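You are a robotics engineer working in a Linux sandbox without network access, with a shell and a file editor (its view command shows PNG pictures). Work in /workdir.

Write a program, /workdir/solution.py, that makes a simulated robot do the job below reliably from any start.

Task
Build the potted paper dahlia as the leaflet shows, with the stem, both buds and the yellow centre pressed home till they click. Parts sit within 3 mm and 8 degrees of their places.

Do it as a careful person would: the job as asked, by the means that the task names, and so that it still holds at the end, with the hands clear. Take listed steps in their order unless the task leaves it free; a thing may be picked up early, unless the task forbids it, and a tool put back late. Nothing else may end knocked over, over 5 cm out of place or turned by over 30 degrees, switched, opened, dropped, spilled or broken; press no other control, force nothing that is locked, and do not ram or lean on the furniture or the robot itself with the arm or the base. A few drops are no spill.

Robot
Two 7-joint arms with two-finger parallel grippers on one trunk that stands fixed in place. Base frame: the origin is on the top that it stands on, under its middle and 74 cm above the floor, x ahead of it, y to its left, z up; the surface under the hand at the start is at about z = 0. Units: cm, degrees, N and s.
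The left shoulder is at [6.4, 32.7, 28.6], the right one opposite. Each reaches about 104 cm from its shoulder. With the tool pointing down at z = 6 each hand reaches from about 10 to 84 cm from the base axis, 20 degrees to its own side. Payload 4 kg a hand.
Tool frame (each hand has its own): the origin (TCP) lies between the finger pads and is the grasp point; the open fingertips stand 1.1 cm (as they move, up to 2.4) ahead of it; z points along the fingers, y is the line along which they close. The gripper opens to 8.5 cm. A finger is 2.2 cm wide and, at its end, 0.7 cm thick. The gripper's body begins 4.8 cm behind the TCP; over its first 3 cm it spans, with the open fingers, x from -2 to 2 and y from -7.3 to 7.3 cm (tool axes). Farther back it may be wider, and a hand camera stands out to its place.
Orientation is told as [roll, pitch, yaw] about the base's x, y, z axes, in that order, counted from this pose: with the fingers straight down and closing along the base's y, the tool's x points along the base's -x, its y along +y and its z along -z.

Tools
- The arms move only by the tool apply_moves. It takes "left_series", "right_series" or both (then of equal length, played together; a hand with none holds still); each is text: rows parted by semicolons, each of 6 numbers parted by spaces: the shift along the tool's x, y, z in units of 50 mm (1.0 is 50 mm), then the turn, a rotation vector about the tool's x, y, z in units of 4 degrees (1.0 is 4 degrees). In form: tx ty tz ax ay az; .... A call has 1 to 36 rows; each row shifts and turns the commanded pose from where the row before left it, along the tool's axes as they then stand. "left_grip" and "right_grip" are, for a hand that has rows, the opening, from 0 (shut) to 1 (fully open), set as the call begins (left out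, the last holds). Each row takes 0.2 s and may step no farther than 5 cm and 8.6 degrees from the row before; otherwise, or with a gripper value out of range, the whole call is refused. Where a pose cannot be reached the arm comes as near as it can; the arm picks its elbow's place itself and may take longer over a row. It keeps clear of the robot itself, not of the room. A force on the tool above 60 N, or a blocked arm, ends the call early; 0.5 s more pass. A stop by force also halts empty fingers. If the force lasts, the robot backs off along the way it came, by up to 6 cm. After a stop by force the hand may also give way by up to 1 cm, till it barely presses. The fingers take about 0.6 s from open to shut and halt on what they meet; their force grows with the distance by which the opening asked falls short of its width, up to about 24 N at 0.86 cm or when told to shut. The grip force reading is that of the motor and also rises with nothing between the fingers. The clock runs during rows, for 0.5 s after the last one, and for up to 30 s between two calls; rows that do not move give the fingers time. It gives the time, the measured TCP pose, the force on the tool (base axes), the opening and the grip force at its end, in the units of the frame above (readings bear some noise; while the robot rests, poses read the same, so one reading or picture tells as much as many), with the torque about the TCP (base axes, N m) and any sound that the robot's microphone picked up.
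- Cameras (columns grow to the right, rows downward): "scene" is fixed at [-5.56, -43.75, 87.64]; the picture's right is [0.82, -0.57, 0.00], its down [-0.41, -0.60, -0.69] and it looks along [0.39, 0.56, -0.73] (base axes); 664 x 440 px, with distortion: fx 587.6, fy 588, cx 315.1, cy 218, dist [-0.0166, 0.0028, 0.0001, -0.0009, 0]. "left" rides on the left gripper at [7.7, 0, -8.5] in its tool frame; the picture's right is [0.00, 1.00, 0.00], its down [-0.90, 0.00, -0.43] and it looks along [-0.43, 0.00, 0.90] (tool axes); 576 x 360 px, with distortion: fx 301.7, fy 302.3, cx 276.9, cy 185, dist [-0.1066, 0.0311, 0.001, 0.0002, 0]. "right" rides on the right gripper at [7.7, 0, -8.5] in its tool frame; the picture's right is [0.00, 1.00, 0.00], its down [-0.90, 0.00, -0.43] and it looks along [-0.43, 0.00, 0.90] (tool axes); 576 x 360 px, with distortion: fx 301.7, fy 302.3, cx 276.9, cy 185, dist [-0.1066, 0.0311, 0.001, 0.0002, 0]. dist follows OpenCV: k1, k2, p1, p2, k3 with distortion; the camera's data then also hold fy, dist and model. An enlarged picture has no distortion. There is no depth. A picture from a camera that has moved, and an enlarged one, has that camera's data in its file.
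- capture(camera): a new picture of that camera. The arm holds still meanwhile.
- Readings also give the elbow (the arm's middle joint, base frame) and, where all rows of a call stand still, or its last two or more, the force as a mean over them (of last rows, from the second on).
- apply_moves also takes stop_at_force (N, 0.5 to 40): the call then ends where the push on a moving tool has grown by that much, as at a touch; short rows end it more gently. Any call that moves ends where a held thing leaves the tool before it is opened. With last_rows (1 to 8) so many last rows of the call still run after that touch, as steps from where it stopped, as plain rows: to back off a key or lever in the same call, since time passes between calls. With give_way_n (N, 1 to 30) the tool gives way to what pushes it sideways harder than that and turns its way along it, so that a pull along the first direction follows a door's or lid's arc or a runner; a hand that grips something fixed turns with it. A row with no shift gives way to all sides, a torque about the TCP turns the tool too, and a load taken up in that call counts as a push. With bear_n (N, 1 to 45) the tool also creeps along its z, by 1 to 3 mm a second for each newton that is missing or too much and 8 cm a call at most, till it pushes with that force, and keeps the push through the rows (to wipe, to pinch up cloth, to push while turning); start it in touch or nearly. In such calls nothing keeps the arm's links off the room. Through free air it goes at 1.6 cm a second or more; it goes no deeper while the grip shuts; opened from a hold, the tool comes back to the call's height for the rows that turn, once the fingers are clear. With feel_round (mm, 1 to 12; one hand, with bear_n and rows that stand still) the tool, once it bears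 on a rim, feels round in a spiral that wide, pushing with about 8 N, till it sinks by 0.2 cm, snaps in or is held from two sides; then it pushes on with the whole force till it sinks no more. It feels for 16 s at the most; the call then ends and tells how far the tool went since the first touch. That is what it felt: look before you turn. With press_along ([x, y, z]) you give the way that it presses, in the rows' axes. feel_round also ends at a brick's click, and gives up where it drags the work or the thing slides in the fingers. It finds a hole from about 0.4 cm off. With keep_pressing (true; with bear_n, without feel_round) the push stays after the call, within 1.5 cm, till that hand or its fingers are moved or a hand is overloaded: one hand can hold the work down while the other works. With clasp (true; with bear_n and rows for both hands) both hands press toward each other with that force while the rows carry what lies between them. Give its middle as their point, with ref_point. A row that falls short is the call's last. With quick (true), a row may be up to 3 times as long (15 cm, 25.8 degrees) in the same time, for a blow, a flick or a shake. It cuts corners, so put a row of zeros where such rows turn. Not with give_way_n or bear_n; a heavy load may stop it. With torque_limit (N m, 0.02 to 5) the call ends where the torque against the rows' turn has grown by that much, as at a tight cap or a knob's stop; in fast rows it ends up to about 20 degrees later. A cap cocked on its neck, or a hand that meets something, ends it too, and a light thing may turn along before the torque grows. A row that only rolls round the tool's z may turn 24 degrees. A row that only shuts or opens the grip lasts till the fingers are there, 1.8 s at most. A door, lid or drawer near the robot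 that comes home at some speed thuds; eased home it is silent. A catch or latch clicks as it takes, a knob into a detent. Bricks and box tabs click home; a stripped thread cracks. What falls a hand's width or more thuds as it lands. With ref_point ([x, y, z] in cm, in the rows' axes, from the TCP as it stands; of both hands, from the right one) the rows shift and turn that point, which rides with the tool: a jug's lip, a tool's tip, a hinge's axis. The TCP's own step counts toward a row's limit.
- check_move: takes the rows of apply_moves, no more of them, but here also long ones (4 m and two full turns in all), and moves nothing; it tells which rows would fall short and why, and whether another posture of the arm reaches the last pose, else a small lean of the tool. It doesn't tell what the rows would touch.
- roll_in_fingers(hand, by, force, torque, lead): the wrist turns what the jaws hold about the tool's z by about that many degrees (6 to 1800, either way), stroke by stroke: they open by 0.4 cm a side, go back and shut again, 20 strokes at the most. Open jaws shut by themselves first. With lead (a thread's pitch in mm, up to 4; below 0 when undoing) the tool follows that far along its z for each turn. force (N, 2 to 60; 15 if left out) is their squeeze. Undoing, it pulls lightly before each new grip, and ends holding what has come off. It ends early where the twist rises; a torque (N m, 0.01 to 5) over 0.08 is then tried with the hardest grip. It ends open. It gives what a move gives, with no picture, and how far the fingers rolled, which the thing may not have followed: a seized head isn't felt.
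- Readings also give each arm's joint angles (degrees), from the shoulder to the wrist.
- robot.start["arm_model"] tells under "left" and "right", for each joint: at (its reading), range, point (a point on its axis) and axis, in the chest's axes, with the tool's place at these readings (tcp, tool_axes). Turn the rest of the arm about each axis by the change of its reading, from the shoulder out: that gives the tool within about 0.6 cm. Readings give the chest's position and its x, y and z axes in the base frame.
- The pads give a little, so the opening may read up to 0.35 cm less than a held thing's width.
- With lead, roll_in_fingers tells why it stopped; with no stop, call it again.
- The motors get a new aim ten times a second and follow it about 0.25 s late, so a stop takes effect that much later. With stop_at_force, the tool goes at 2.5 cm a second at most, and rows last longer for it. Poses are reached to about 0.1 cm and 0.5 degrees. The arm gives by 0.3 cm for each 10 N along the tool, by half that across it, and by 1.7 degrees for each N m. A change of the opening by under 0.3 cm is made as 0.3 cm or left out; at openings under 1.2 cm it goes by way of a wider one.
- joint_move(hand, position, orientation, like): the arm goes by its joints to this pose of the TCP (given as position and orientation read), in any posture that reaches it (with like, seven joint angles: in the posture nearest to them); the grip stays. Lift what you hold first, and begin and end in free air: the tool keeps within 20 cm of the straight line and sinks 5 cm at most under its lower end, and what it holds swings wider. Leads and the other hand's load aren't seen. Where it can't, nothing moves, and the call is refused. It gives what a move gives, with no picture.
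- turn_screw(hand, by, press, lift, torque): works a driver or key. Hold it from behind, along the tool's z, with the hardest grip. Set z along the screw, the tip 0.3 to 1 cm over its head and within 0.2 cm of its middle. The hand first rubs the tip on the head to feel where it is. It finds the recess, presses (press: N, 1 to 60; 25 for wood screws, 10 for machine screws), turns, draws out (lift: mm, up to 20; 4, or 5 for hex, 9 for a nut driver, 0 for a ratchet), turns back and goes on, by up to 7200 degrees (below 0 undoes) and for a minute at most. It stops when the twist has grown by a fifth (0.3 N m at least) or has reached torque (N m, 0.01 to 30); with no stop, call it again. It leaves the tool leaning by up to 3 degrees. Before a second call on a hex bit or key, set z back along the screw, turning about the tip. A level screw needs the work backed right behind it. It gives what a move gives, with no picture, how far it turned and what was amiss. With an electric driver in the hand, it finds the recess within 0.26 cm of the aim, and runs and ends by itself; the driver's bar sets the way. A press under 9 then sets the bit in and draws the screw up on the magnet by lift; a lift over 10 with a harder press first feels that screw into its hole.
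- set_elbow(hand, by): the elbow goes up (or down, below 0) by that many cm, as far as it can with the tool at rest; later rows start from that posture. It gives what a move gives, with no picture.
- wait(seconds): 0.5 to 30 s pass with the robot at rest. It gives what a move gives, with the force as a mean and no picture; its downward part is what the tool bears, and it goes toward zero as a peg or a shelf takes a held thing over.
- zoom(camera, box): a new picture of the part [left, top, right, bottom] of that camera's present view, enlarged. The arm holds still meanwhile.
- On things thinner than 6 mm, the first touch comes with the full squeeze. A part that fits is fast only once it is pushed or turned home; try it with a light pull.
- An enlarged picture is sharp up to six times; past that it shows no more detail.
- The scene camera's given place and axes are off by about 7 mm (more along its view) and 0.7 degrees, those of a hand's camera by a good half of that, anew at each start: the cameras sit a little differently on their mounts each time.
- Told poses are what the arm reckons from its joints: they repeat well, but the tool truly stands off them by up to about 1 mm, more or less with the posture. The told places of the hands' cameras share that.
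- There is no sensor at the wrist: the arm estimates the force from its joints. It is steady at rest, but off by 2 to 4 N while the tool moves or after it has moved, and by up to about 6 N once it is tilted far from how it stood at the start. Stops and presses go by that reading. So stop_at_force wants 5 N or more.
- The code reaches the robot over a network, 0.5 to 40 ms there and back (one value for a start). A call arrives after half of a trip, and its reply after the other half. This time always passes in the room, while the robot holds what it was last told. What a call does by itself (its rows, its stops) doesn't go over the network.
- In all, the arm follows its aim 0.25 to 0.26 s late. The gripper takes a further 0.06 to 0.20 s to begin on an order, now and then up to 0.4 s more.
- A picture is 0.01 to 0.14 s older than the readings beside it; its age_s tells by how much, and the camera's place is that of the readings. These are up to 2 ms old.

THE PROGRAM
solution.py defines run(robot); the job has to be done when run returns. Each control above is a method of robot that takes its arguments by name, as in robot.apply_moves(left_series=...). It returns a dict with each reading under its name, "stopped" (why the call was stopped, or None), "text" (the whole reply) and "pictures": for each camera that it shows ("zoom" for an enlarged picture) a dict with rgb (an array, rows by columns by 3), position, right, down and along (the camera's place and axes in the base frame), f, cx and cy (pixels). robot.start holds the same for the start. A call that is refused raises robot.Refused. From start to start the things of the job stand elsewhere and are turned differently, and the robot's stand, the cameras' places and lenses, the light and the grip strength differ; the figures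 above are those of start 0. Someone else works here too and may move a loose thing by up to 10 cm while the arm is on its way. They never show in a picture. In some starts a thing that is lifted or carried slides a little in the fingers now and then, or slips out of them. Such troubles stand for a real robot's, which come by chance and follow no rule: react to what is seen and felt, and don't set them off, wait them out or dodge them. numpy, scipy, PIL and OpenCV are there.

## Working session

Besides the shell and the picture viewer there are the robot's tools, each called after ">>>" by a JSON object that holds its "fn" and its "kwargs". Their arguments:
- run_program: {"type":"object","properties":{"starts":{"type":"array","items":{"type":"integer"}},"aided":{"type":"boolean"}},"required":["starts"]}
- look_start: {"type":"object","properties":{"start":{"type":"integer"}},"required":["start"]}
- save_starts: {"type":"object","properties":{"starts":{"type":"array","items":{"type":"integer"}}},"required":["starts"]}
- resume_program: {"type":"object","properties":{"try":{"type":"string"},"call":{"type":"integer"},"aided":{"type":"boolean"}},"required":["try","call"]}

Start 0 reads:
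time_s: 0.0
left_position: [42.44, 34.01, 35.02]
left_orientation: [0.0, -0.1, 0.1]
left_wrist_force: [0.0, 0.0, 0.0]
left_moment: [0.0, 0.0, 0.0]
left_finger_gap: 8.52
left_finger_force: 0.1
left_joint angles: [123.2, -46.4, 68.4, 92.2, 44.0, 103.8, 129.9]
left_elbow: [23.2, 57.6, 58.01]
right_position: [45.65, -5.44, 27.36]
right_orientation: [0.0, 0.0, 0.0]
right_wrist_force: [0.0, 0.0, 0.0]
right_moment: [0.0, 0.0, 0.0]
right_finger_gap: 8.52
right_finger_force: 0.1
right_joint angles: [27.9, 25.9, -10.6, 79.8, 4.8, 74.8, 141.3]
right_elbow: [22.39, -24.99, 66.51]
chest position: [0.01, 0.01, 28.58]
chest axes: [[1.0, 0.0, 0.0], [0.0, 1.0, 0.0], [0.0, 0.0, 1.0]]
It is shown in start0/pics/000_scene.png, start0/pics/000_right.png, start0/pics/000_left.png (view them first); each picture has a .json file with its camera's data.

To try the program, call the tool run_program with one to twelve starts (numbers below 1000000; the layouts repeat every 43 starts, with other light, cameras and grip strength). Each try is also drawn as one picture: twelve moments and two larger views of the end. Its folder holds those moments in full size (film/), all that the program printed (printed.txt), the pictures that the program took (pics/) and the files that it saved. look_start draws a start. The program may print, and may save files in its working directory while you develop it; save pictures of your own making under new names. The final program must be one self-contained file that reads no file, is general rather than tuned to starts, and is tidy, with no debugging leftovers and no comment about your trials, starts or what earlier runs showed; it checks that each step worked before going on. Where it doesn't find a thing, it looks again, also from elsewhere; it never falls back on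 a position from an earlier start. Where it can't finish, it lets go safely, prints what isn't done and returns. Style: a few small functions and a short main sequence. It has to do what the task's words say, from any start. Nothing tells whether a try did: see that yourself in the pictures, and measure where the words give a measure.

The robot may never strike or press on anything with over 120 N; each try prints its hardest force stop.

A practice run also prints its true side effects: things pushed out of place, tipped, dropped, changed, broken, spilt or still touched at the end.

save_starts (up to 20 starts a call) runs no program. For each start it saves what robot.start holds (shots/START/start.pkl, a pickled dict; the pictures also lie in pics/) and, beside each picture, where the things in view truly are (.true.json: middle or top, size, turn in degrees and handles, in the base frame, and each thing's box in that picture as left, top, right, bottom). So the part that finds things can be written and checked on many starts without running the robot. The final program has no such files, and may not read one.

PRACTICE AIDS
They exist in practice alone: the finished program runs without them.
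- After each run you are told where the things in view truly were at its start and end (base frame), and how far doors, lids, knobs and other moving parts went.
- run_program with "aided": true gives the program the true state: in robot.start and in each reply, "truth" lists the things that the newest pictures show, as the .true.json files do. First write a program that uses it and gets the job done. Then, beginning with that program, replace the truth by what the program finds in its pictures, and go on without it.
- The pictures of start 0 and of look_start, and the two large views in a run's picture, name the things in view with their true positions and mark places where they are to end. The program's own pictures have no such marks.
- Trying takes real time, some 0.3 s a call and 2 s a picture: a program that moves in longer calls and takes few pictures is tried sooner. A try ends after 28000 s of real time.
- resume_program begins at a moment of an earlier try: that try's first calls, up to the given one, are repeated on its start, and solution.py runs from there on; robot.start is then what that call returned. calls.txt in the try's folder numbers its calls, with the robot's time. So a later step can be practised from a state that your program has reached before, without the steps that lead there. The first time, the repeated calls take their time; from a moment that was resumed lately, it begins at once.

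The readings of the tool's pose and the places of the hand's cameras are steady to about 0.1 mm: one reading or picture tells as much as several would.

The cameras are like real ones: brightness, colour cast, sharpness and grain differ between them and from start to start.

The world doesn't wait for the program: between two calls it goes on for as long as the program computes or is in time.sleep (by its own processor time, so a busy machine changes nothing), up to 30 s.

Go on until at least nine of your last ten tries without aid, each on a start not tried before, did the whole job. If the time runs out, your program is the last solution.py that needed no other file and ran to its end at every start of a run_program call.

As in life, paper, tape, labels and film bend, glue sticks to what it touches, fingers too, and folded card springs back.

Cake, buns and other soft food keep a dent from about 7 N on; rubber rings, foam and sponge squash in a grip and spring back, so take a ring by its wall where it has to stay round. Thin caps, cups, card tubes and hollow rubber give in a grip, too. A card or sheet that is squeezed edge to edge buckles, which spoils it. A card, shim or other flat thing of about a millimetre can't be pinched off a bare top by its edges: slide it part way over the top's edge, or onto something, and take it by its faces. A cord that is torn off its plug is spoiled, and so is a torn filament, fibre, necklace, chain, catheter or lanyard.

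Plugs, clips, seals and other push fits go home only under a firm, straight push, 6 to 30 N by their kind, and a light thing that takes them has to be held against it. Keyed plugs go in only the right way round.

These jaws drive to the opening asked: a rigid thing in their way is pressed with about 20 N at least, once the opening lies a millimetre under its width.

```bash
cd /workdir; ls -laR . | head -50; cat start0/pics/*.json; nproc; free -g; python3 -c "import cv2, scipy, numpy; print(cv2.__version__, scipy.__version__, numpy.__version__)"
```

```text
.:
total 16
drwxr-xr-x  4 agent agent 4096 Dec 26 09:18 .
drwxr-xr-x 22 root  root  4096 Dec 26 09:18 ..
drwxr-xr-x  2 agent agent 4096 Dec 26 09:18 pics
drwxr-xr-x  3 agent agent 4096 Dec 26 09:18 start0

./pics:
total 8
drwxr-xr-x 2 agent agent 4096 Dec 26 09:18 .
drwxr-xr-x 4 agent agent 4096 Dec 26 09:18 ..

./start0:
total 12
drwxr-xr-x 3 agent agent 4096 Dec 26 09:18 .
drwxr-xr-x 4 agent agent 4096 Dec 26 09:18 ..
drwxr-xr-x 2 agent agent 4096 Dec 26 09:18 pics

./start0/pics:
total 1024
drwxr-xr-x 2 agent agent   4096 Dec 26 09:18 .
drwxr-xr-x 3 agent agent   4096 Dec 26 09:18 ..
-rw-r--r-- 1 agent agent    269 Jan  1  1970 000_left.json
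-rw-r--r-- 1 agent agent 309053 Jan  1  1970 000_left.png
-rw-r--r-- 1 agent agent    269 Jan  1  1970 000_right.json
-rw-r--r-- 1 agent agent 262749 Jan  1  1970 000_right.png
-rw-r--r-- 1 agent agent    275 Jan  1  1970 000_scene.json
-rw-r--r-- 1 agent agent 447645 Jan  1  1970 000_scene.png
{"position": [34.85, 34.05, 43.51], "right": [-0.0011, 1.0, 0.0002], "down": [0.9017, 0.0009, 0.4324], "along": [0.4324, 0.0006, -0.9017], "f": 301.7, "cx": 276.9, "cy": 185.0, "fy": 302.3, "dist": [-0.1066, 0.0311, 0.001, 0.0002, 0], "model": "radial", "age_s": 0.096}{"position": [37.88, -5.44, 35.9], "right": [-0.0002, 1.0, 0.0007], "down": [0.9024, -0.0001, 0.4308], "along": [0.4308, 0.0008, -0.9024], "f": 301.7, "cx": 276.9, "cy": 185.0, "fy": 302.3, "dist": [-0.1066, 0.0311, 0.001, 0.0002, 0], "model": "radial", "age_s": 0.099}{"position": [-5.56, -43.75, 87.64], "right": [0.8221, -0.5694, 0.0], "down": [-0.4143, -0.5982, -0.6859], "along": [0.3905, 0.5639, -0.7277], "f": 587.6, "cx": 315.1, "cy": 218.0, "fy": 588.0, "dist": [-0.0166, 0.0028, 0.0001, -0.0009, 0], "model": "radial", "age_s": 0.098}2
               total        used        free      shared  buff/cache   available
Mem:               3           0           3           0           0           3
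Swap:              0           0           0
4.12.0 1.16.1 2.3.5
```

View /workdir/start0/pics/000_scene.png

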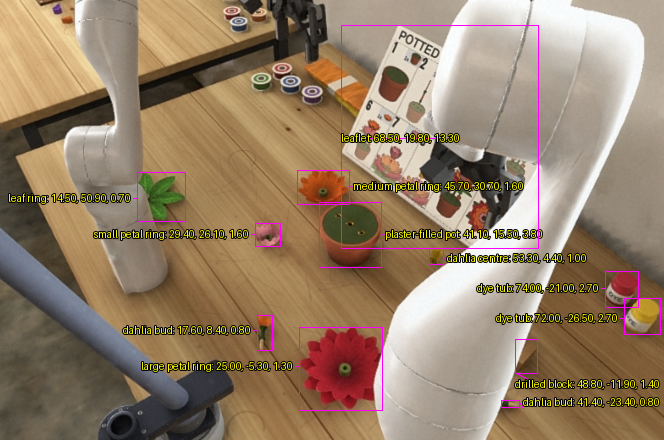

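View /workdir/start0/pics/000_right.png

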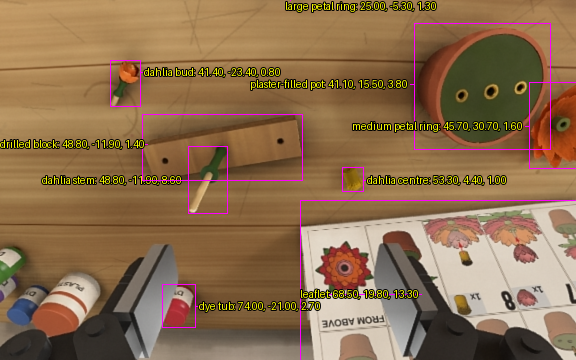

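View /workdir/start0/pics/000_left.png

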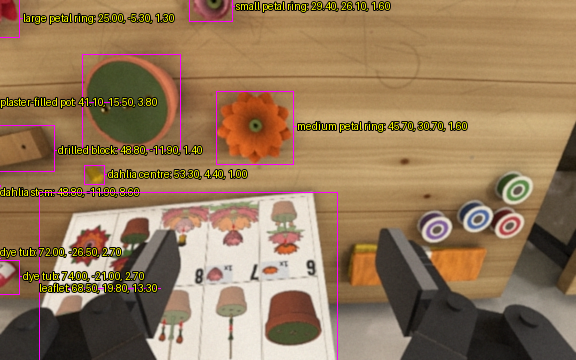

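>>> {"fn": "save_starts", "kwargs": {"starts": [0,1,2,3,4,5,6,7,8,9,10,11,12,13,14,15,16,17,18,19]}}

```text
shots/0: start.pkl, pics/000_scene.true.json, pics/000_right.true.json, pics/000_left.true.json
shots/1: start.pkl, pics/000_scene.true.json, pics/000_right.true.json, pics/000_left.true.json
shots/2: start.pkl, pics/000_scene.true.json, pics/000_right.true.json, pics/000_left.true.json
shots/3: start.pkl, pics/000_scene.true.json, pics/000_right.true.json, pics/000_left.true.json
shots/4: start.pkl, pics/000_scene.true.json, pics/000_right.true.json, pics/000_left.true.json
shots/5: start.pkl, pics/000_scene.true.json, pics/000_right.true.json, pics/000_left.true.json
shots/6: start.pkl, pics/000_scene.true.json, pics/000_right.true.json, pics/000_left.true.json
shots/7: start.pkl, pics/000_scene.true.json, pics/000_right.true.json, pics/000_left.true.json
shots/8: start.pkl, pics/000_scene.true.json, pics/000_right.true.json, pics/000_left.true.json
shots/9: start.pkl, pics/000_scene.true.json, pics/000_right.true.json, pics/000_left.true.json
shots/10: start.pkl, pics/000_scene.true.json, pics/000_right.true.json, pics/000_left.true.json
shots/11: start.pkl, pics/000_scene.true.json, pics/000_right.true.json, pics/000_left.true.json
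shots/12: start.pkl, pics/000_scene.true.json, pics/000_right.true.json, pics/000_left.true.json
shots/13: start.pkl, pics/000_scene.true.json, pics/000_right.true.json, pics/000_left.true.json
shots/14: start.pkl, pics/000_scene.true.json, pics/000_right.true.json, pics/000_left.true.json
shots/15: start.pkl, pics/000_scene.true.json, pics/000_right.true.json, pics/000_left.true.json
shots/16: start.pkl, pics/000_scene.true.json, pics/000_right.true.json, pics/000_left.true.json
shots/17: start.pkl, pics/000_scene.true.json, pics/000_right.true.json, pics/000_left.true.json
shots/18: start.pkl, pics/000_scene.true.json, pics/000_right.true.json, pics/000_left.true.json
shots/19: start.pkl, pics/000_scene.true.json, pics/000_right.true.json, pics/000_left.true.json
```

>>> {"fn": "look_start", "kwargs": {"start": 1}}

```text
time_s: 0.0
left_position: [44.65, 10.91, 27.81]
left_orientation: [0.0, 0.0, 0.1]
left_wrist_force: [0.0, 0.0, 0.0]
left_moment: [0.0, 0.0, 0.0]
left_finger_gap: 8.52
left_finger_force: 0.0
left_joint angles: [12.4, 22.3, -25.1, 86.4, 9.7, 73.4, 141.4]
left_elbow: [21.51, 30.2, 67.61]
right_position: [53.07, -41.89, 28.89]
right_orientation: [0.0, -0.1, 0.1]
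right_wrist_force: [0.0, 0.0, 0.0]
right_moment: [0.0, 0.0, 0.0]
right_finger_gap: 8.52
right_finger_force: 0.1
right_joint angles: [23.0, 31.3, 57.3, 80.3, -26.2, 82.3, -146.1]
right_elbow: [26.9, -25.08, 64.29]
chest position: [-0.02, -0.01, 28.58]
chest axes: [[1.0, 0.0004, 0.0], [-0.0004, 1.0, 0.0], [0.0, 0.0, 1.0]]
pictures: runs/002_start1/pics/000_scene.png, runs/002_start1/pics/000_right.png, runs/002_start1/pics/000_left.png
```

```bash
cd /workdir; cat shots/0/pics/000_scene.true.json; echo; cat shots/0/pics/000_right.true.json; echo; python3 -c "
import pickle
d=pickle.load(open('shots/0/start.pkl','rb'))
for k,v in d.items():
    if k=='pictures':
        for c,p in v.items(): print(c,{a:(b if a!='rgb' else b.shape) for a,b in p.items()})
    else: print(k, repr(v))
"
```

```text
{"time_s": 0.0, "things": [{"name": "plaster-filled pot", "centre": [41.1, 15.5, 3.8], "size": [11.3, 11.3, 7.5], "yaw": -81.0, "tilt": 0, "foot_top_z": [0.0, 7.5], "box": [319, 202, 381, 267]}, {"name": "leaf ring", "centre": [14.5, 50.9, 0.7], "size": [15.9, 16.3, 1.3], "yaw": 18.0, "tilt": 0, "foot_top_z": [0.0, 1.3], "box": [137, 172, 185, 221]}, {"name": "large petal ring", "centre": [25.0, -5.3, 1.3], "size": [14.8, 14.8, 2.7], "yaw": -87.0, "tilt": 0, "foot_top_z": [0.0, 2.7], "box": [299, 327, 382, 410]}, {"name": "medium petal ring", "centre": [45.7, 30.7, 1.6], "size": [10.5, 10.6, 3.2], "yaw": -83.0, "tilt": 0, "foot_top_z": [0.0, 3.2], "box": [297, 170, 349, 204]}, {"name": "small petal ring", "centre": [29.4, 26.1, 1.6], "size": [5.1, 5.0, 3.2], "yaw": 118.0, "tilt": 0, "foot_top_z": [0.0, 3.2], "box": [255, 223, 280, 246]}, {"name": "dahlia stem", "centre": [48.8, -11.9, 8.6], "size": [1.8, 1.8, 15.8], "yaw": -81.0, "tilt": 0, "foot_top_z": [0.7, 16.6]}, {"name": "dahlia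 bud", "centre": [17.6, 8.4, 0.8], "size": [2.5, 2.5, 6.1], "yaw": -126.0, "tilt": 79, "foot_top_z": [-1.0, 2.6], "box": [257, 315, 272, 350]}, {"name": "dahlia bud", "centre": [41.4, -23.4, 0.8], "size": [2.5, 2.5, 6.1], "yaw": -40.0, "tilt": 79, "foot_top_z": [-1.0, 2.6], "box": [501, 400, 519, 407]}, {"name": "dahlia centre", "centre": [53.3, 4.4, 1.0], "size": [2.2, 2.2, 2.8], "yaw": -155.0, "tilt": 84, "foot_top_z": [-0.2, 2.3], "box": [429, 248, 443, 264]}, {"name": "drilled block", "centre": [48.8, -11.9, 1.4], "size": [18.4, 4.4, 2.8], "yaw": -81.0, "tilt": 0, "foot_top_z": [0.0, 2.8], "box": [515, 339, 537, 373]}, {"name": "leaflet", "centre": [68.5, 19.8, 13.3], "size": [42.0, 19.3, 26.5], "yaw": -84.0, "tilt": 0, "foot_top_z": [0.0, 26.5], "box": [341, 25, 538, 248]}, {"name": "dye tub", "centre": [74.0, -21.0, 2.7], "size": [4.0, 4.0, 5.3], "yaw": -80.0, "tilt": 0, "foot_top_z": [0.0, 5.3], "box": [605, 271, 638, 307]}, {"name": "dye tub", "centre": [72.0, -26.5, 2.7], "size": [4.0, 4.0, 5.3], "yaw": -115.0, "tilt": 0, "foot_top_z": [0.0, 5.3], "box": [624, 298, 660, 334]}]}
{"time_s": 0.0, "things": [{"name": "plaster-filled pot", "centre": [41.1, 15.5, 3.8], "size": [11.3, 11.3, 7.5], "yaw": -81.0, "tilt": 0, "foot_top_z": [0.0, 7.5], "box": [414, 23, 550, 149]}, {"name": "leaf ring", "centre": [14.5, 50.9, 0.7], "size": [15.9, 16.3, 1.3], "yaw": 18.0, "tilt": 0, "foot_top_z": [0.0, 1.3]}, {"name": "large petal ring", "centre": [25.0, -5.3, 1.3], "size": [14.8, 14.8, 2.7], "yaw": -87.0, "tilt": 0, "foot_top_z": [0.0, 2.7], "box": [285, -12, 295, -8]}, {"name": "medium petal ring", "centre": [45.7, 30.7, 1.6], "size": [10.5, 10.6, 3.2], "yaw": -83.0, "tilt": 0, "foot_top_z": [0.0, 3.2], "box": [529, 82, 581, 168]}, {"name": "small petal ring", "centre": [29.4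, 26.1, 1.6], "size": [5.1, 5.0, 3.2], "yaw": 118.0, "tilt": 0, "foot_top_z": [0.0, 3.2]}, {"name": "dahlia stem", "centre": [48.8, -11.9, 8.6], "size": [1.8, 1.8, 15.8], "yaw": -81.0, "tilt": 0, "foot_top_z": [0.7, 16.6], "box": [188, 146, 227, 213]}, {"name": "dahlia bud", "centre": [17.6, 8.4, 0.8], "size": [2.5, 2.5, 6.1], "yaw": -126.0, "tilt": 79, "foot_top_z": [-1.0, 2.6]}, {"name": "dahlia bud", "centre": [41.4, -23.4, 0.8], "size": [2.5, 2.5, 6.1], "yaw": -40.0, "tilt": 79, "foot_top_z": [-1.0, 2.6], "box": [110, 60, 140, 106]}, {"name": "dahlia centre", "centre": [53.3, 4.4, 1.0], "size": [2.2, 2.2, 2.8], "yaw": -155.0, "tilt": 84, "foot_top_z": [-0.2, 2.3], "box": [342, 167, 363, 191]}, {"name": "drilled block", "centre": [48.8, -11.9, 1.4], "size": [18.4, 4.4, 2.8], "yaw": -81.0, "tilt": 0, "foot_top_z": [0.0, 2.8], "box": [142, 114, 302, 180]}, {"name": "leaflet", "centre": [68.5, 19.8, 13.3], "size": [42.0, 19.3, 26.5], "yaw": -84.0, "tilt": 0, "foot_top_z": [0.0, 26.5], "box": [300, 200, 581, 383]}, {"name": "dye tub", "centre": [74.0, -21.0, 2.7], "size": [4.0, 4.0, 5.3], "yaw": -80.0, "tilt": 0, "foot_top_z": [0.0, 5.3], "box": [162, 284, 195, 327]}, {"name": "dye tub", "centre": [72.0, -26.5, 2.7], "size": [4.0, 4.0, 5.3], "yaw": -115.0, "tilt": 0, "foot_top_z": [0.0, 5.3]}]}
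stopped None
text 'time_s: 0.0\nleft_position: [42.44, 34.01, 35.02]\nleft_orientation: [0.0, -0.1, 0.1]\nleft_wrist_force: [0.0, 0.0, 0.0]\nleft_moment: [0.0, 0.0, 0.0]\nleft_finger_gap: 8.52\nleft_finger_force: 0.1\nleft_joint angles: [123.2, -46.4, 68.4, 92.2, 44.0, 103.8, 129.9]\nleft_elbow: [23.2, 57.6, 58.01]\nright_position: [45.65, -5.44, 27.36]\nright_orientation: [0.0, 0.0, 0.0]\nright_wrist_force: [0.0, 0.0, 0.0]\nright_moment: [0.0, 0.0, 0.0]\nright_finger_gap: 8.52\nright_finger_force: 0.1\nright_joint angles: [27.9, 25.9, -10.6, 79.8, 4.8, 74.8, 141.3]\nright_elbow: [22.39, -24.99, 66.51]\nchest position: [0.01, 0.01, 28.58]\nchest axes: [[1.0, 0.0, 0.0], [0.0, 1.0, 0.0], [0.0, 0.0, 1.0]]'
time_s 0.0
left_position [42.44, 34.01, 35.02]
left_orientation [0.0, -0.1, 0.1]
left_wrist_force [0.0, 0.0, 0.0]
left_moment [0.0, 0.0, 0.0]
left_finger_gap 8.52
left_finger_force 0.1
left_joint angles [123.2, -46.4, 68.4, 92.2, 44.0, 103.8, 129.9]
left_elbow [23.2, 57.6, 58.01]
right_position [45.65, -5.44, 27.36]
right_orientation [0.0, 0.0, 0.0]
right_wrist_force [0.0, 0.0, 0.0]
right_moment [0.0, 0.0, 0.0]
right_finger_gap 8.52
right_finger_force 0.1
right_joint angles [27.9, 25.9, -10.6, 79.8, 4.8, 74.8, 141.3]
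right_elbow [22.39, -24.99, 66.51]
chest position [0.01, 0.01, 28.58]
chest axes [[1.0, 0.0, 0.0], [0.0, 1.0, 0.0], [0.0, 0.0, 1.0]]
scene {'position': array([ -5.56, -43.75,  87.64]), 'right': array([ 0.8221, -0.5694,  0.    ]), 'down': array([-0.4143, -0.5982, -0.6859]), 'along': array([ 0.3905,  0.5639, -0.7277]), 'f': 587.6, 'cx': 315.1, 'cy': 218.0, 'fy': 588.0, 'dist': array([-0.0166,  0.0028,  0.0001, -0.0009,  0.    ]), 'model': 'radial', 'age_s': 0.098, 'rgb': (440, 664, 3)}
right {'position': array([37.88, -5.44, 35.9 ]), 'right': array([-2.e-04,  1.e+00,  7.e-04]), 'down': array([ 9.024e-01, -1.000e-04,  4.308e-01]), 'along': array([ 4.308e-01,  8.000e-04, -9.024e-01]), 'f': 301.7, 'cx': 276.9, 'cy': 185.0, 'fy': 302.3, 'dist': array([-0.1066,  0.0311,  0.001 ,  0.0002,  0.    ]), 'model': 'radial', 'age_s': 0.099, 'rgb': (360, 576, 3)}
left {'position': array([34.85, 34.05, 43.51]), 'right': array([-1.1e-03,  1.0e+00,  2.0e-04]), 'down': array([9.017e-01, 9.000e-04, 4.324e-01]), 'along': array([ 4.324e-01,  6.000e-04, -9.017e-01]), 'f': 301.7, 'cx': 276.9, 'cy': 185.0, 'fy': 302.3, 'dist': array([-0.1066,  0.0311,  0.001 ,  0.0002,  0.    ]), 'model': 'radial', 'age_s': 0.096, 'rgb': (360, 576, 3)}
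arm_model {'left': {'at': [123.17, -46.4, 68.43, 92.21, 43.95, 103.78, 129.92], 'range': [[-175.0, 175.0], [-126.0, 126.0], [-175.0, 175.0], [2.0, 145.0], [-175.0, 175.0], [-117.0, 117.0], [-175.0, 175.0]], 'point': [[6.0, 33.0, -12.83], [6.45, 32.71, 0.0], [15.32, 45.11, 14.51], [23.23, 57.65, 29.45], [35.82, 41.93, 34.87], [42.42, 34.04, 37.41], [42.43, 34.02, 20.66]], 'axis': [[0.0, 0.0, -1.0], [0.8371, -0.5471, 0.0], [0.3962, 0.6062, 0.6896], [0.6586, 0.3357, -0.6735], [0.624, -0.7438, 0.2394], [0.766, 0.6428, 0.0006], [0.0013, -0.0007, -1.0]], 'slides': [False, False, False, False, False, False, False], 'tcp': [42.44, 34.01, 6.46], 'tool_axes': [[-1.0, -0.0015, -0.0013], [-0.0015, 1.0, -0.0007], [0.0013, -0.0007, -1.0]]}, 'right': {'at': [27.86, 25.85, -10.65, 79.77, 4.78, 74.83, 141.3], 'range': [[-175.0, 175.0], [-126.0, 126.0], [-175.0, 175.0], [2.0, 145.0], [-175.0, 175.0], [-117.0, 117.0], [-175.0, 175.0]], 'point': [[6.0, -33.0, -12.83], [6.25, -33.48, 0.0], [14.66, -29.75, 18.94], [22.38, -24.96, 37.92], [37.69, -11.88, 32.51], [45.66, -5.47, 29.74], [45.64, -5.46, 12.99]], 'axis': [[0.0, 0.0, 1.0], [-0.4673, 0.8841, 0.0], [-0.3855, -0.2037, -0.8999], [-0.6062, 0.7912, 0.0806], [-0.753, -0.6036, 0.2619], [-0.6254, 0.7803, 0.0001], [0.0003, 0.0001, 1.0]], 'slides': [False, False, False, False, False, False, False], 'tcp': [45.64, -5.46, -1.21], 'tool_axes': [[-1.0, -0.0003, 0.0003], [-0.0003, 1.0, -0.0001], [-0.0003, -0.0001, -1.0]]}}
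```

View /workdir/runs/002_start1/pics/000_scene.png

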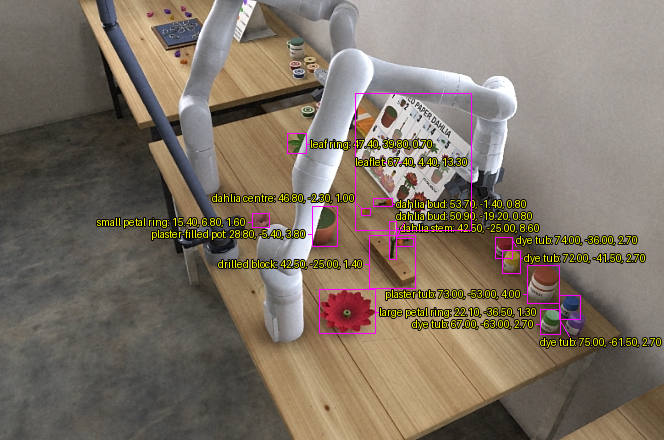

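```bash
cd /workdir; cat > tool_layouts.py <<'E'
import json,pickle,glob,os,numpy as np
for s in sorted(int(x) for x in os.listdir('shots')):
    T={}
    for c in ['scene','left','right']:
        for t in json.load(open(f'shots/{s}/pics/000_{c}.true.json'))['things']:
            T[(t['name'],tuple(t['centre']))]=t
    d=pickle.load(open(f'shots/{s}/start.pkl','rb'))
    print('==',s,'cam',d['pictures']['scene']['position'],round(d['pictures']['scene']['f']),d['pictures']['scene']['rgb'].shape,'L',d['left_position'],'R',d['right_position'], d['pictures']['left']['f'],d['pictures']['left']['rgb'].shape)
    print('   '+' | '.join(f"{t['name'].replace('dahlia ','').replace(' petal ring','').replace('plaster-filled ','')} {t['centre']} y{t['yaw']:.0f} t{t['tilt']}" for t in T.values() if 'tub' not in t['name']))
E
python3 tool_layouts.py
python3 - <<'E'
from PIL import Image
ims=[Image.open(f'/workdir/shots/{s}/pics/000_scene.png') for s in range(12)]
W=Image.new('RGB',(664*3,440*4))
for i,m in enumerate(ims): W.paste(m,((i%3)*664,(i//3)*440))
W.save('/workdir/pics/m1.png')
E
```

```text
== 0 cam [ -5.56 -43.75  87.64] 588 (440, 664, 3) L [42.44, 34.01, 35.02] R [45.65, -5.44, 27.36] 301.7 (360, 576, 3)
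   pot [41.1, 15.5, 3.8] y-81 t0 | leaf ring [14.5, 50.9, 0.7] y18 t0 | large [25.0, -5.3, 1.3] y-87 t0 | medium [45.7, 30.7, 1.6] y-83 t0 | small [29.4, 26.1, 1.6] y118 t0 | stem [48.8, -11.9, 8.6] y-81 t0 | bud [17.6, 8.4, 0.8] y-126 t79 | bud [41.4, -23.4, 0.8] y-40 t79 | centre [53.3, 4.4, 1.0] y-155 t84 | drilled block [48.8, -11.9, 1.4] y-81 t0 | leaflet [68.5, 19.8, 13.3] y-84 t0
== 1 cam [ -29.18 -125.02  123.74] 601 (440, 664, 3) L [44.65, 10.91, 27.81] R [53.07, -41.89, 28.89] 301.7 (360, 576, 3)
   pot [28.8, -5.4, 3.8] y57 t0 | leaf ring [47.4, 39.8, 0.7] y97 t0 | large [22.1, -36.5, 1.3] y-95 t0 | medium [39.2, 18.2, 1.6] y-6 t0 | small [15.4, 6.8, 1.6] y116 t0 | stem [42.5, -25.0, 8.6] y-90 t0 | bud [53.7, -1.4, 0.8] y102 t80 | bud [50.9, -19.2, 0.8] y9 t79 | centre [46.8, -2.3, 1.0] y64 t84 | leaflet [67.4, 4.4, 13.3] y-92 t0 | drilled block [42.5, -25.0, 1.4] y-90 t0
== 2 cam [ 19.52 -66.04  66.93] 532 (440, 664, 3) L [40.9, 49.15, 34.31] R [37.6, 0.66, 32.09] 301.7 (360, 576, 3)
   pot [16.7, 15.0, 3.8] y77 t0 | leaf ring [23.8, 39.9, 0.7] y-85 t0 | large [18.3, -20.1, 1.3] y6 t0 | medium [31.6, 8.3, 1.6] y-11 t0 | small [39.7, 23.3, 1.6] y160 t0 | stem [39.1, -18.2, 8.6] y-78 t0 | bud [30.7, -6.5, 0.8] y-47 t79 | bud [45.5, 5.0, 0.8] y-49 t79 | drilled block [39.1, -18.2, 1.4] y-78 t0 | leaflet [64.1, 9.8, 13.3] y-83 t0 | ribbon reel [58.5, 56.5, 1.1] y-90 t0 | ribbon reel [56.5, 63.5, 1.1] y-90 t0 | ribbon reel [51.0, 69.0, 1.1] y-90 t0 | crepe fold [67.0, 55.0, 1.8] y-89 t0 | ribbon reel [58.0, 70.0, 1.1] y-90 t0 | crepe fold [67.0, 55.0, 0.6] y-94 t0
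== 3 cam [-4.17 40.88 75.81] 420 (440, 664, 3) L [54.34, -0.36, 30.57] R [40.24, -53.22, 32.21] 301.7 (360, 576, 3)
   pot [28.8, -17.3, 3.8] y-98 t0 | leaf ring [22.0, 4.9, 0.7] y149 t0 | large [23.6, -53.9, 1.3] y159 t0 | medium [46.3, -4.4, 1.6] y87 t0 | small [16.8, -25.9, 1.6] y1 t0 | stem [42.6, -44.6, 8.6] y-84 t0 | bud [14.2, -14.7, 0.8] y153 t79 | bud [17.8, -38.8, 0.8] y-131 t79 | centre [40.9, -29.6, 1.0] y110 t84 | drilled block [42.6, -44.6, 1.4] y-84 t0 | leaflet [66.7, -21.6, 13.3] y-95 t0 | ribbon reel [63.5, 31.5, 1.1] y-90 t0
== 4 cam [ -18.33 -132.57  101.73] 601 (440, 664, 3) L [41.4, 19.98, 34.33] R [36.32, -9.75, 36.0] 301.7 (360, 576, 3)
   pot [35.4, 11.1, 3.8] y-146 t0 | leaf ring [22.7, 31.2, 0.7] y87 t0 | large [17.2, -14.9, 1.3] y165 t0 | medium [19.0, 2.2, 1.6] y10 t0 | small [39.6, 27.6, 1.6] y-175 t0 | stem [39.6, -15.5, 8.6] y-86 t0 | bud [37.9, -3.5, 0.8] y-11 t80 | bud [35.5, -32.7, 0.8] y40 t79 | centre [46.2, -1.0, 1.0] y-47 t84 | drilled block [39.6, -15.5, 1.4] y-86 t0 | leaflet [66.4, -4.0, 13.3] y-90 t0
== 5 cam [70.25 47.02 67.52] 565 (440, 664, 3) L [45.56, -5.72, 38.21] R [50.23, -56.28, 28.21] 301.7 (360, 576, 3)
   pot [24.9, -17.5, 3.8] y-10 t0 | leaf ring [32.6, -48.4, 0.7] y-6 t0 | large [36.8, 2.7, 1.3] y-142 t0 | medium [3.8, -46.3, 1.6] y112 t0 | small [17.1, -37.9, 1.6] y42 t0 | stem [10.2, 1.5, 8.6] y79 t0 | bud [11.1, -18.4, 0.8] y90 t79 | bud [5.2, 16.3, 0.8] y22 t79 | centre [1.4, -26.3, 1.0] y-63 t84
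== 6 cam [-83.62 143.93 142.21] 601 (440, 664, 3) L [44.79, 10.31, 32.09] R [40.3, -22.11, 37.8] 301.7 (360, 576, 3)
   pot [34.8, -4.0, 3.8] y176 t0 | leaf ring [29.0, 24.3, 0.7] y-40 t0 | large [32.6, -20.5, 1.3] y-93 t0 | medium [13.7, -2.8, 1.6] y-77 t0 | small [48.0, 9.5, 1.6] y-129 t0 | stem [47.3, -16.5, 8.6] y-95 t0 | bud [16.6, -19.2, 0.8] y-149 t79 | bud [48.2, -36.7, 0.8] y-135 t80 | centre [40.6, 4.9, 1.0] y-14 t84 | leaflet [64.9, 0.0, 13.3] y-90 t0 | drilled block [47.3, -16.5, 1.4] y-95 t0
== 7 cam [ -6.39   3.81 113.71] 601 (440, 664, 3) L [45.15, 8.73, 32.65] R [40.97, -20.9, 33.95] 301.7 (360, 576, 3)
   pot [35.0, -1.4, 3.8] y-63 t0 | leaf ring [24.6, 44.9, 0.7] y-5 t0 | large [13.7, -15.1, 1.3] y-2 t0 | medium [15.4, 16.4, 1.6] y-166 t0 | small [37.2, 19.5, 1.6] y65 t0 | stem [38.8, -22.3, 8.6] y-84 t0 | bud [48.2, -30.1, 0.8] y30 t80 | bud [45.6, -7.3, 0.8] y-95 t79 | centre [21.7, 5.6, 1.0] y53 t84 | leaflet [66.3, 1.9, 13.3] y-89 t0 | drilled block [38.8, -22.3, 1.4] y-84 t0
== 8 cam [ -1.42 -32.33  86.64] 450 (440, 664, 3) L [44.76, 30.95, 33.87] R [43.83, -14.03, 29.99] 301.7 (360, 576, 3)
   pot [38.3, 8.5, 3.8] y149 t0 | leaf ring [43.6, 31.1, 0.7] y-123 t0 | large [21.8, -12.7, 1.3] y20 t0 | medium [23.9, 28.7, 1.6] y89 t0 | small [22.8, 11.2, 1.6] y-47 t0 | stem [52.4, -1.2, 8.6] y-84 t0 | bud [52.3, 13.1, 0.8] y-61 t79 | bud [46.8, -11.3, 0.8] y135 t80 | centre [15.5, 2.6, 1.0] y-56 t84 | drilled block [52.4, -1.2, 1.4] y-84 t0 | leaflet [68.5, 5.6, 13.3] y-88 t0
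== 9 cam [-16.   -30.19  89.88] 432 (440, 664, 3) L [51.05, 42.65, 33.19] R [37.59, -2.29, 31.41] 301.7 (360, 576, 3)
   pot [14.8, 20.1, 3.8] y-83 t0 | leaf ring [29.3, 52.9, 0.7] y-116 t0 | large [22.2, -17.3, 1.3] y133 t0 | medium [34.3, 25.8, 1.6] y135 t0 | small [44.9, 8.0, 1.6] y-49 t0 | stem [41.5, -15.6, 8.6] y-89 t0 | bud [17.2, 5.7, 0.8] y-139 t79 | bud [47.7, -4.8, 0.8] y-27 t80 | centre [53.1, 18.8, 1.0] y11 t84 | drilled block [41.5, -15.6, 1.4] y-89 t0 | ribbon reel [63.5, 61.5, 1.1] y-90 t0 | leaflet [67.8, 12.0, 13.3] y-88 t0 | crepe fold [72.0, 60.0, 1.8] y-89 t0 | crepe fold [72.0, 60.0, 0.6] y-94 t0 | ribbon reel [61.5, 68.5, 1.1] y-90 t0
== 10 cam [-11.49  17.8  105.19] 499 (440, 664, 3) L [38.08, 51.49, 36.3] R [37.41, 4.53, 28.0] 301.7 (360, 576, 3)
   pot [13.8, 18.7, 3.8] y-177 t0 | leaf ring [23.3, 42.0, 0.7] y79 t0 | large [9.8, -17.6, 1.3] y76 t0 | medium [25.7, 3.9, 1.6] y28 t0 | small [43.1, 36.0, 1.6] y-10 t0 | stem [39.1, -15.6, 8.6] y-113 t0 | bud [41.0, 16.6, 0.8] y-145 t79 | bud [43.7, -1.4, 0.8] y-165 t79 | centre [36.4, 8.8, 1.0] y-48 t84 | leaflet [61.9, 6.1, 13.3] y-94 t0 | drilled block [39.1, -15.6, 1.4] y-113 t0 | ribbon reel [58.5, 56.5, 1.1] y-90 t0 | ribbon reel [51.0, 69.0, 1.1] y-90 t0 | ribbon reel [56.5, 63.5, 1.1] y-90 t0 | ribbon reel [58.0, 70.0, 1.1] y-90 t0
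== 11 cam [  2.7    9.92 104.17] 470 (440, 664, 3) L [41.5, 35.12, 32.69] R [37.61, -1.11, 28.05] 301.7 (360, 576, 3)
   pot [23.8, 5.6, 3.8] y-80 t0 | leaf ring [31.5, 32.7, 0.7] y1 t0 | large [17.4, -12.4, 1.3] y-103 t0 | medium [42.9, 6.1, 1.6] y86 t0 | small [23.0, 18.9, 1.6] y-73 t0 | stem [40.8, -12.8, 8.6] y-97 t0 | bud [41.3, 20.1, 0.8] y92 t80 | bud [35.2, -29.5, 0.8] y143 t79 | centre [13.8, 3.2, 1.0] y-74 t84 | drilled block [40.8, -12.8, 1.4] y-97 t0 | leaflet [64.0, 3.0, 13.3] y-87 t0 | ribbon reel [58.5, 56.5, 1.1] y-90 t0 | crepe fold [67.0, 55.0, 1.8] y-89 t0
== 12 cam [  3.12  96.68 115.48] 601 (440, 664, 3) L [50.56, 41.13, 28.49] R [37.47, -3.15, 32.9] 301.7 (360, 576, 3)
   pot [25.5, 24.0, 3.8] y-129 t0 | leaf ring [52.7, 47.7, 0.7] y-83 t0 | large [16.6, -17.1, 1.3] y-118 t0 | medium [46.4, 29.7, 1.6] y12 t0 | small [49.9, 9.0, 1.6] y-102 t0 | stem [43.0, -6.1, 8.6] y-58 t0 | bud [41.5, 17.6, 0.8] y139 t79 | bud [37.4, -5.4, 0.8] y40 t80 | drilled block [43.0, -6.1, 1.4] y-58 t0 | leaflet [67.3, 15.3, 13.3] y-93 t0 | ribbon reel [63.5, 61.5, 1.1] y-90 t0 | crepe fold [72.0, 60.0, 1.8] y-89 t0 | crepe fold [72.0, 60.0, 0.6] y-94 t0 | ribbon reel [61.5, 68.5, 1.1] y-90 t0 | ribbon reel [56.0, 74.0, 1.1] y-90 t0
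== 13 cam [-27.46   8.   135.95] 601 (440, 664, 3) L [38.49, 25.19, 35.15] R [45.53, -6.64, 28.79] 301.7 (360, 576, 3)
   pot [33.9, 5.0, 3.8] y-84 t0 | leaf ring [37.4, 32.9, 0.7] y68 t0 | large [22.9, -14.2, 1.3] y-82 t0 | medium [49.6, 3.2, 1.6] y87 t0 | small [11.8, 13.3, 1.6] y41 t0 | stem [44.9, -21.1, 8.6] y-65 t0 | bud [48.3, 16.8, 0.8] y51 t79 | bud [36.6, -34.2, 0.8] y169 t79 | centre [23.3, 12.7, 1.0] y53 t84 | drilled block [44.9, -21.1, 1.4] y-65 t0 | leaflet [66.6, 5.1, 13.3] y-89 t0
== 14 cam [-31.86 -40.02  70.55] 514 (440, 664, 3) L [45.78, 29.26, 37.42] R [37.15, -5.84, 30.08] 301.7 (360, 576, 3)
   pot [17.6, 11.1, 3.8] y11 t0 | leaf ring [29.6, 48.1, 0.7] y-1 t0 | large [19.2, -15.8, 1.3] y-156 t0 | medium [25.6, 28.4, 1.6] y-141 t0 | small [43.4, 33.8, 1.6] y167 t0 | stem [37.0, -13.3, 8.6] y-102 t0 | bud [50.5, -19.4, 0.8] y6 t79 | bud [51.9, -11.9, 0.8] y28 t79 | centre [28.8, 7.9, 1.0] y-37 t84 | drilled block [37.0, -13.3, 1.4] y-102 t0 | leaflet [66.0, 16.0, 13.3] y-93 t0
== 15 cam [  -7.91 -130.17   81.54] 601 (440, 664, 3) L [45.92, -2.82, 38.24] R [43.74, -46.03, 32.76] 301.7 (360, 576, 3)
   pot [27.5, -9.6, 3.8] y-38 t0 | leaf ring [33.0, 12.4, 0.7] y177 t0 | large [14.3, -57.6, 1.3] y66 t0 | medium [44.8, -6.9, 1.6] y80 t0 | small [31.8, -22.7, 1.6] y107 t0 | stem [46.0, -49.2, 8.6] y-79 t0 | bud [23.6, -41.0, 0.8] y-159 t80 | bud [46.3, -34.5, 0.8] y120 t79 | centre [36.4, -54.8, 1.0] y-88 t84 | drilled block [46.0, -49.2, 1.4] y-79 t0 | leaflet [66.2, -26.2, 13.3] y-91 t0
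== 16 cam [  2.25 117.12  81.37] 601 (440, 664, 3) L [42.73, 17.06, 35.91] R [47.3, -26.76, 27.42] 301.7 (360, 576, 3)
   pot [34.3, -1.4, 3.8] y100 t0 | leaf ring [26.5, 34.8, 0.7] y-99 t0 | large [14.6, -15.9, 1.3] y2 t0 | medium [42.1, 16.2, 1.6] y174 t0 | small [49.5, -9.4, 1.6] y-172 t0 | stem [35.1, -24.3, 8.6] y-92 t0 | bud [30.6, 12.1, 0.8] y-119 t80 | bud [50.5, -20.6, 0.8] y-45 t80 | centre [22.3, 6.1, 1.0] y21 t84 | drilled block [35.1, -24.3, 1.4] y-92 t0 | leaflet [65.8, 7.6, 13.3] y-92 t0
== 17 cam [ -5.07 -38.67  94.64] 580 (440, 664, 3) L [35.76, 11.71, 38.05] R [49.87, -21.61, 30.18] 301.7 (360, 576, 3)
   pot [43.1, -1.6, 3.8] y127 t0 | leaf ring [27.1, 38.8, 0.7] y21 t0 | large [14.3, -6.9, 1.3] y97 t0 | medium [44.0, 15.4, 1.6] y-83 t0 | small [26.5, 6.5, 1.6] y-138 t0 | stem [41.5, -28.2, 8.6] y-93 t0 | bud [51.4, -23.1, 0.8] y-14 t79 | bud [33.4, -34.2, 0.8] y9 t79 | centre [30.6, 16.1, 1.0] y-126 t84 | drilled block [41.5, -28.2, 1.4] y-93 t0 | leaflet [67.3, 1.4, 13.3] y-87 t0
== 18 cam [-16.91 -28.99  80.61] 428 (440, 664, 3) L [49.03, 39.07, 35.04] R [37.49, -3.38, 34.12] 301.7 (360, 576, 3)
   pot [32.7, 8.1, 3.8] y80 t0 | leaf ring [43.0, 40.2, 0.7] y1 t0 | large [19.7, -13.6, 1.3] y-68 t0 | medium [23.0, 29.4, 1.6] y-8 t0 | small [18.8, 17.6, 1.6] y-15 t0 | stem [43.7, -14.5, 8.6] y-82 t0 | bud [48.9, 16.8, 0.8] y28 t79 | bud [47.7, 10.6, 0.8] y147 t79 | centre [32.0, 28.3, 1.0] y76 t84 | drilled block [43.7, -14.5, 1.4] y-82 t0 | leaflet [69.0, 11.8, 13.3] y-91 t0 | ribbon reel [63.5, 61.5, 1.1] y-90 t0
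== 19 cam [  2.12 -42.28  90.3 ] 546 (440, 664, 3) L [41.0, 20.8, 36.22] R [50.02, -21.14, 28.37] 301.7 (360, 576, 3)
   pot [32.6, 9.3, 3.8] y79 t0 | leaf ring [23.8, 32.4, 0.7] y47 t0 | large [26.5, -18.8, 1.3] y-89 t0 | medium [47.4, 23.3, 1.6] y-5 t0 | small [20.7, 7.3, 1.6] y53 t0 | stem [41.8, -25.3, 8.6] y-104 t0 | bud [18.3, -1.6, 0.8] y14 t79 | bud [41.6, -7.1, 0.8] y-17 t80 | centre [48.3, -4.6, 1.0] y146 t84 | drilled block [41.8, -25.3, 1.4] y-104 t0 | leaflet [65.9, -5.5, 13.3] y-92 t0
```

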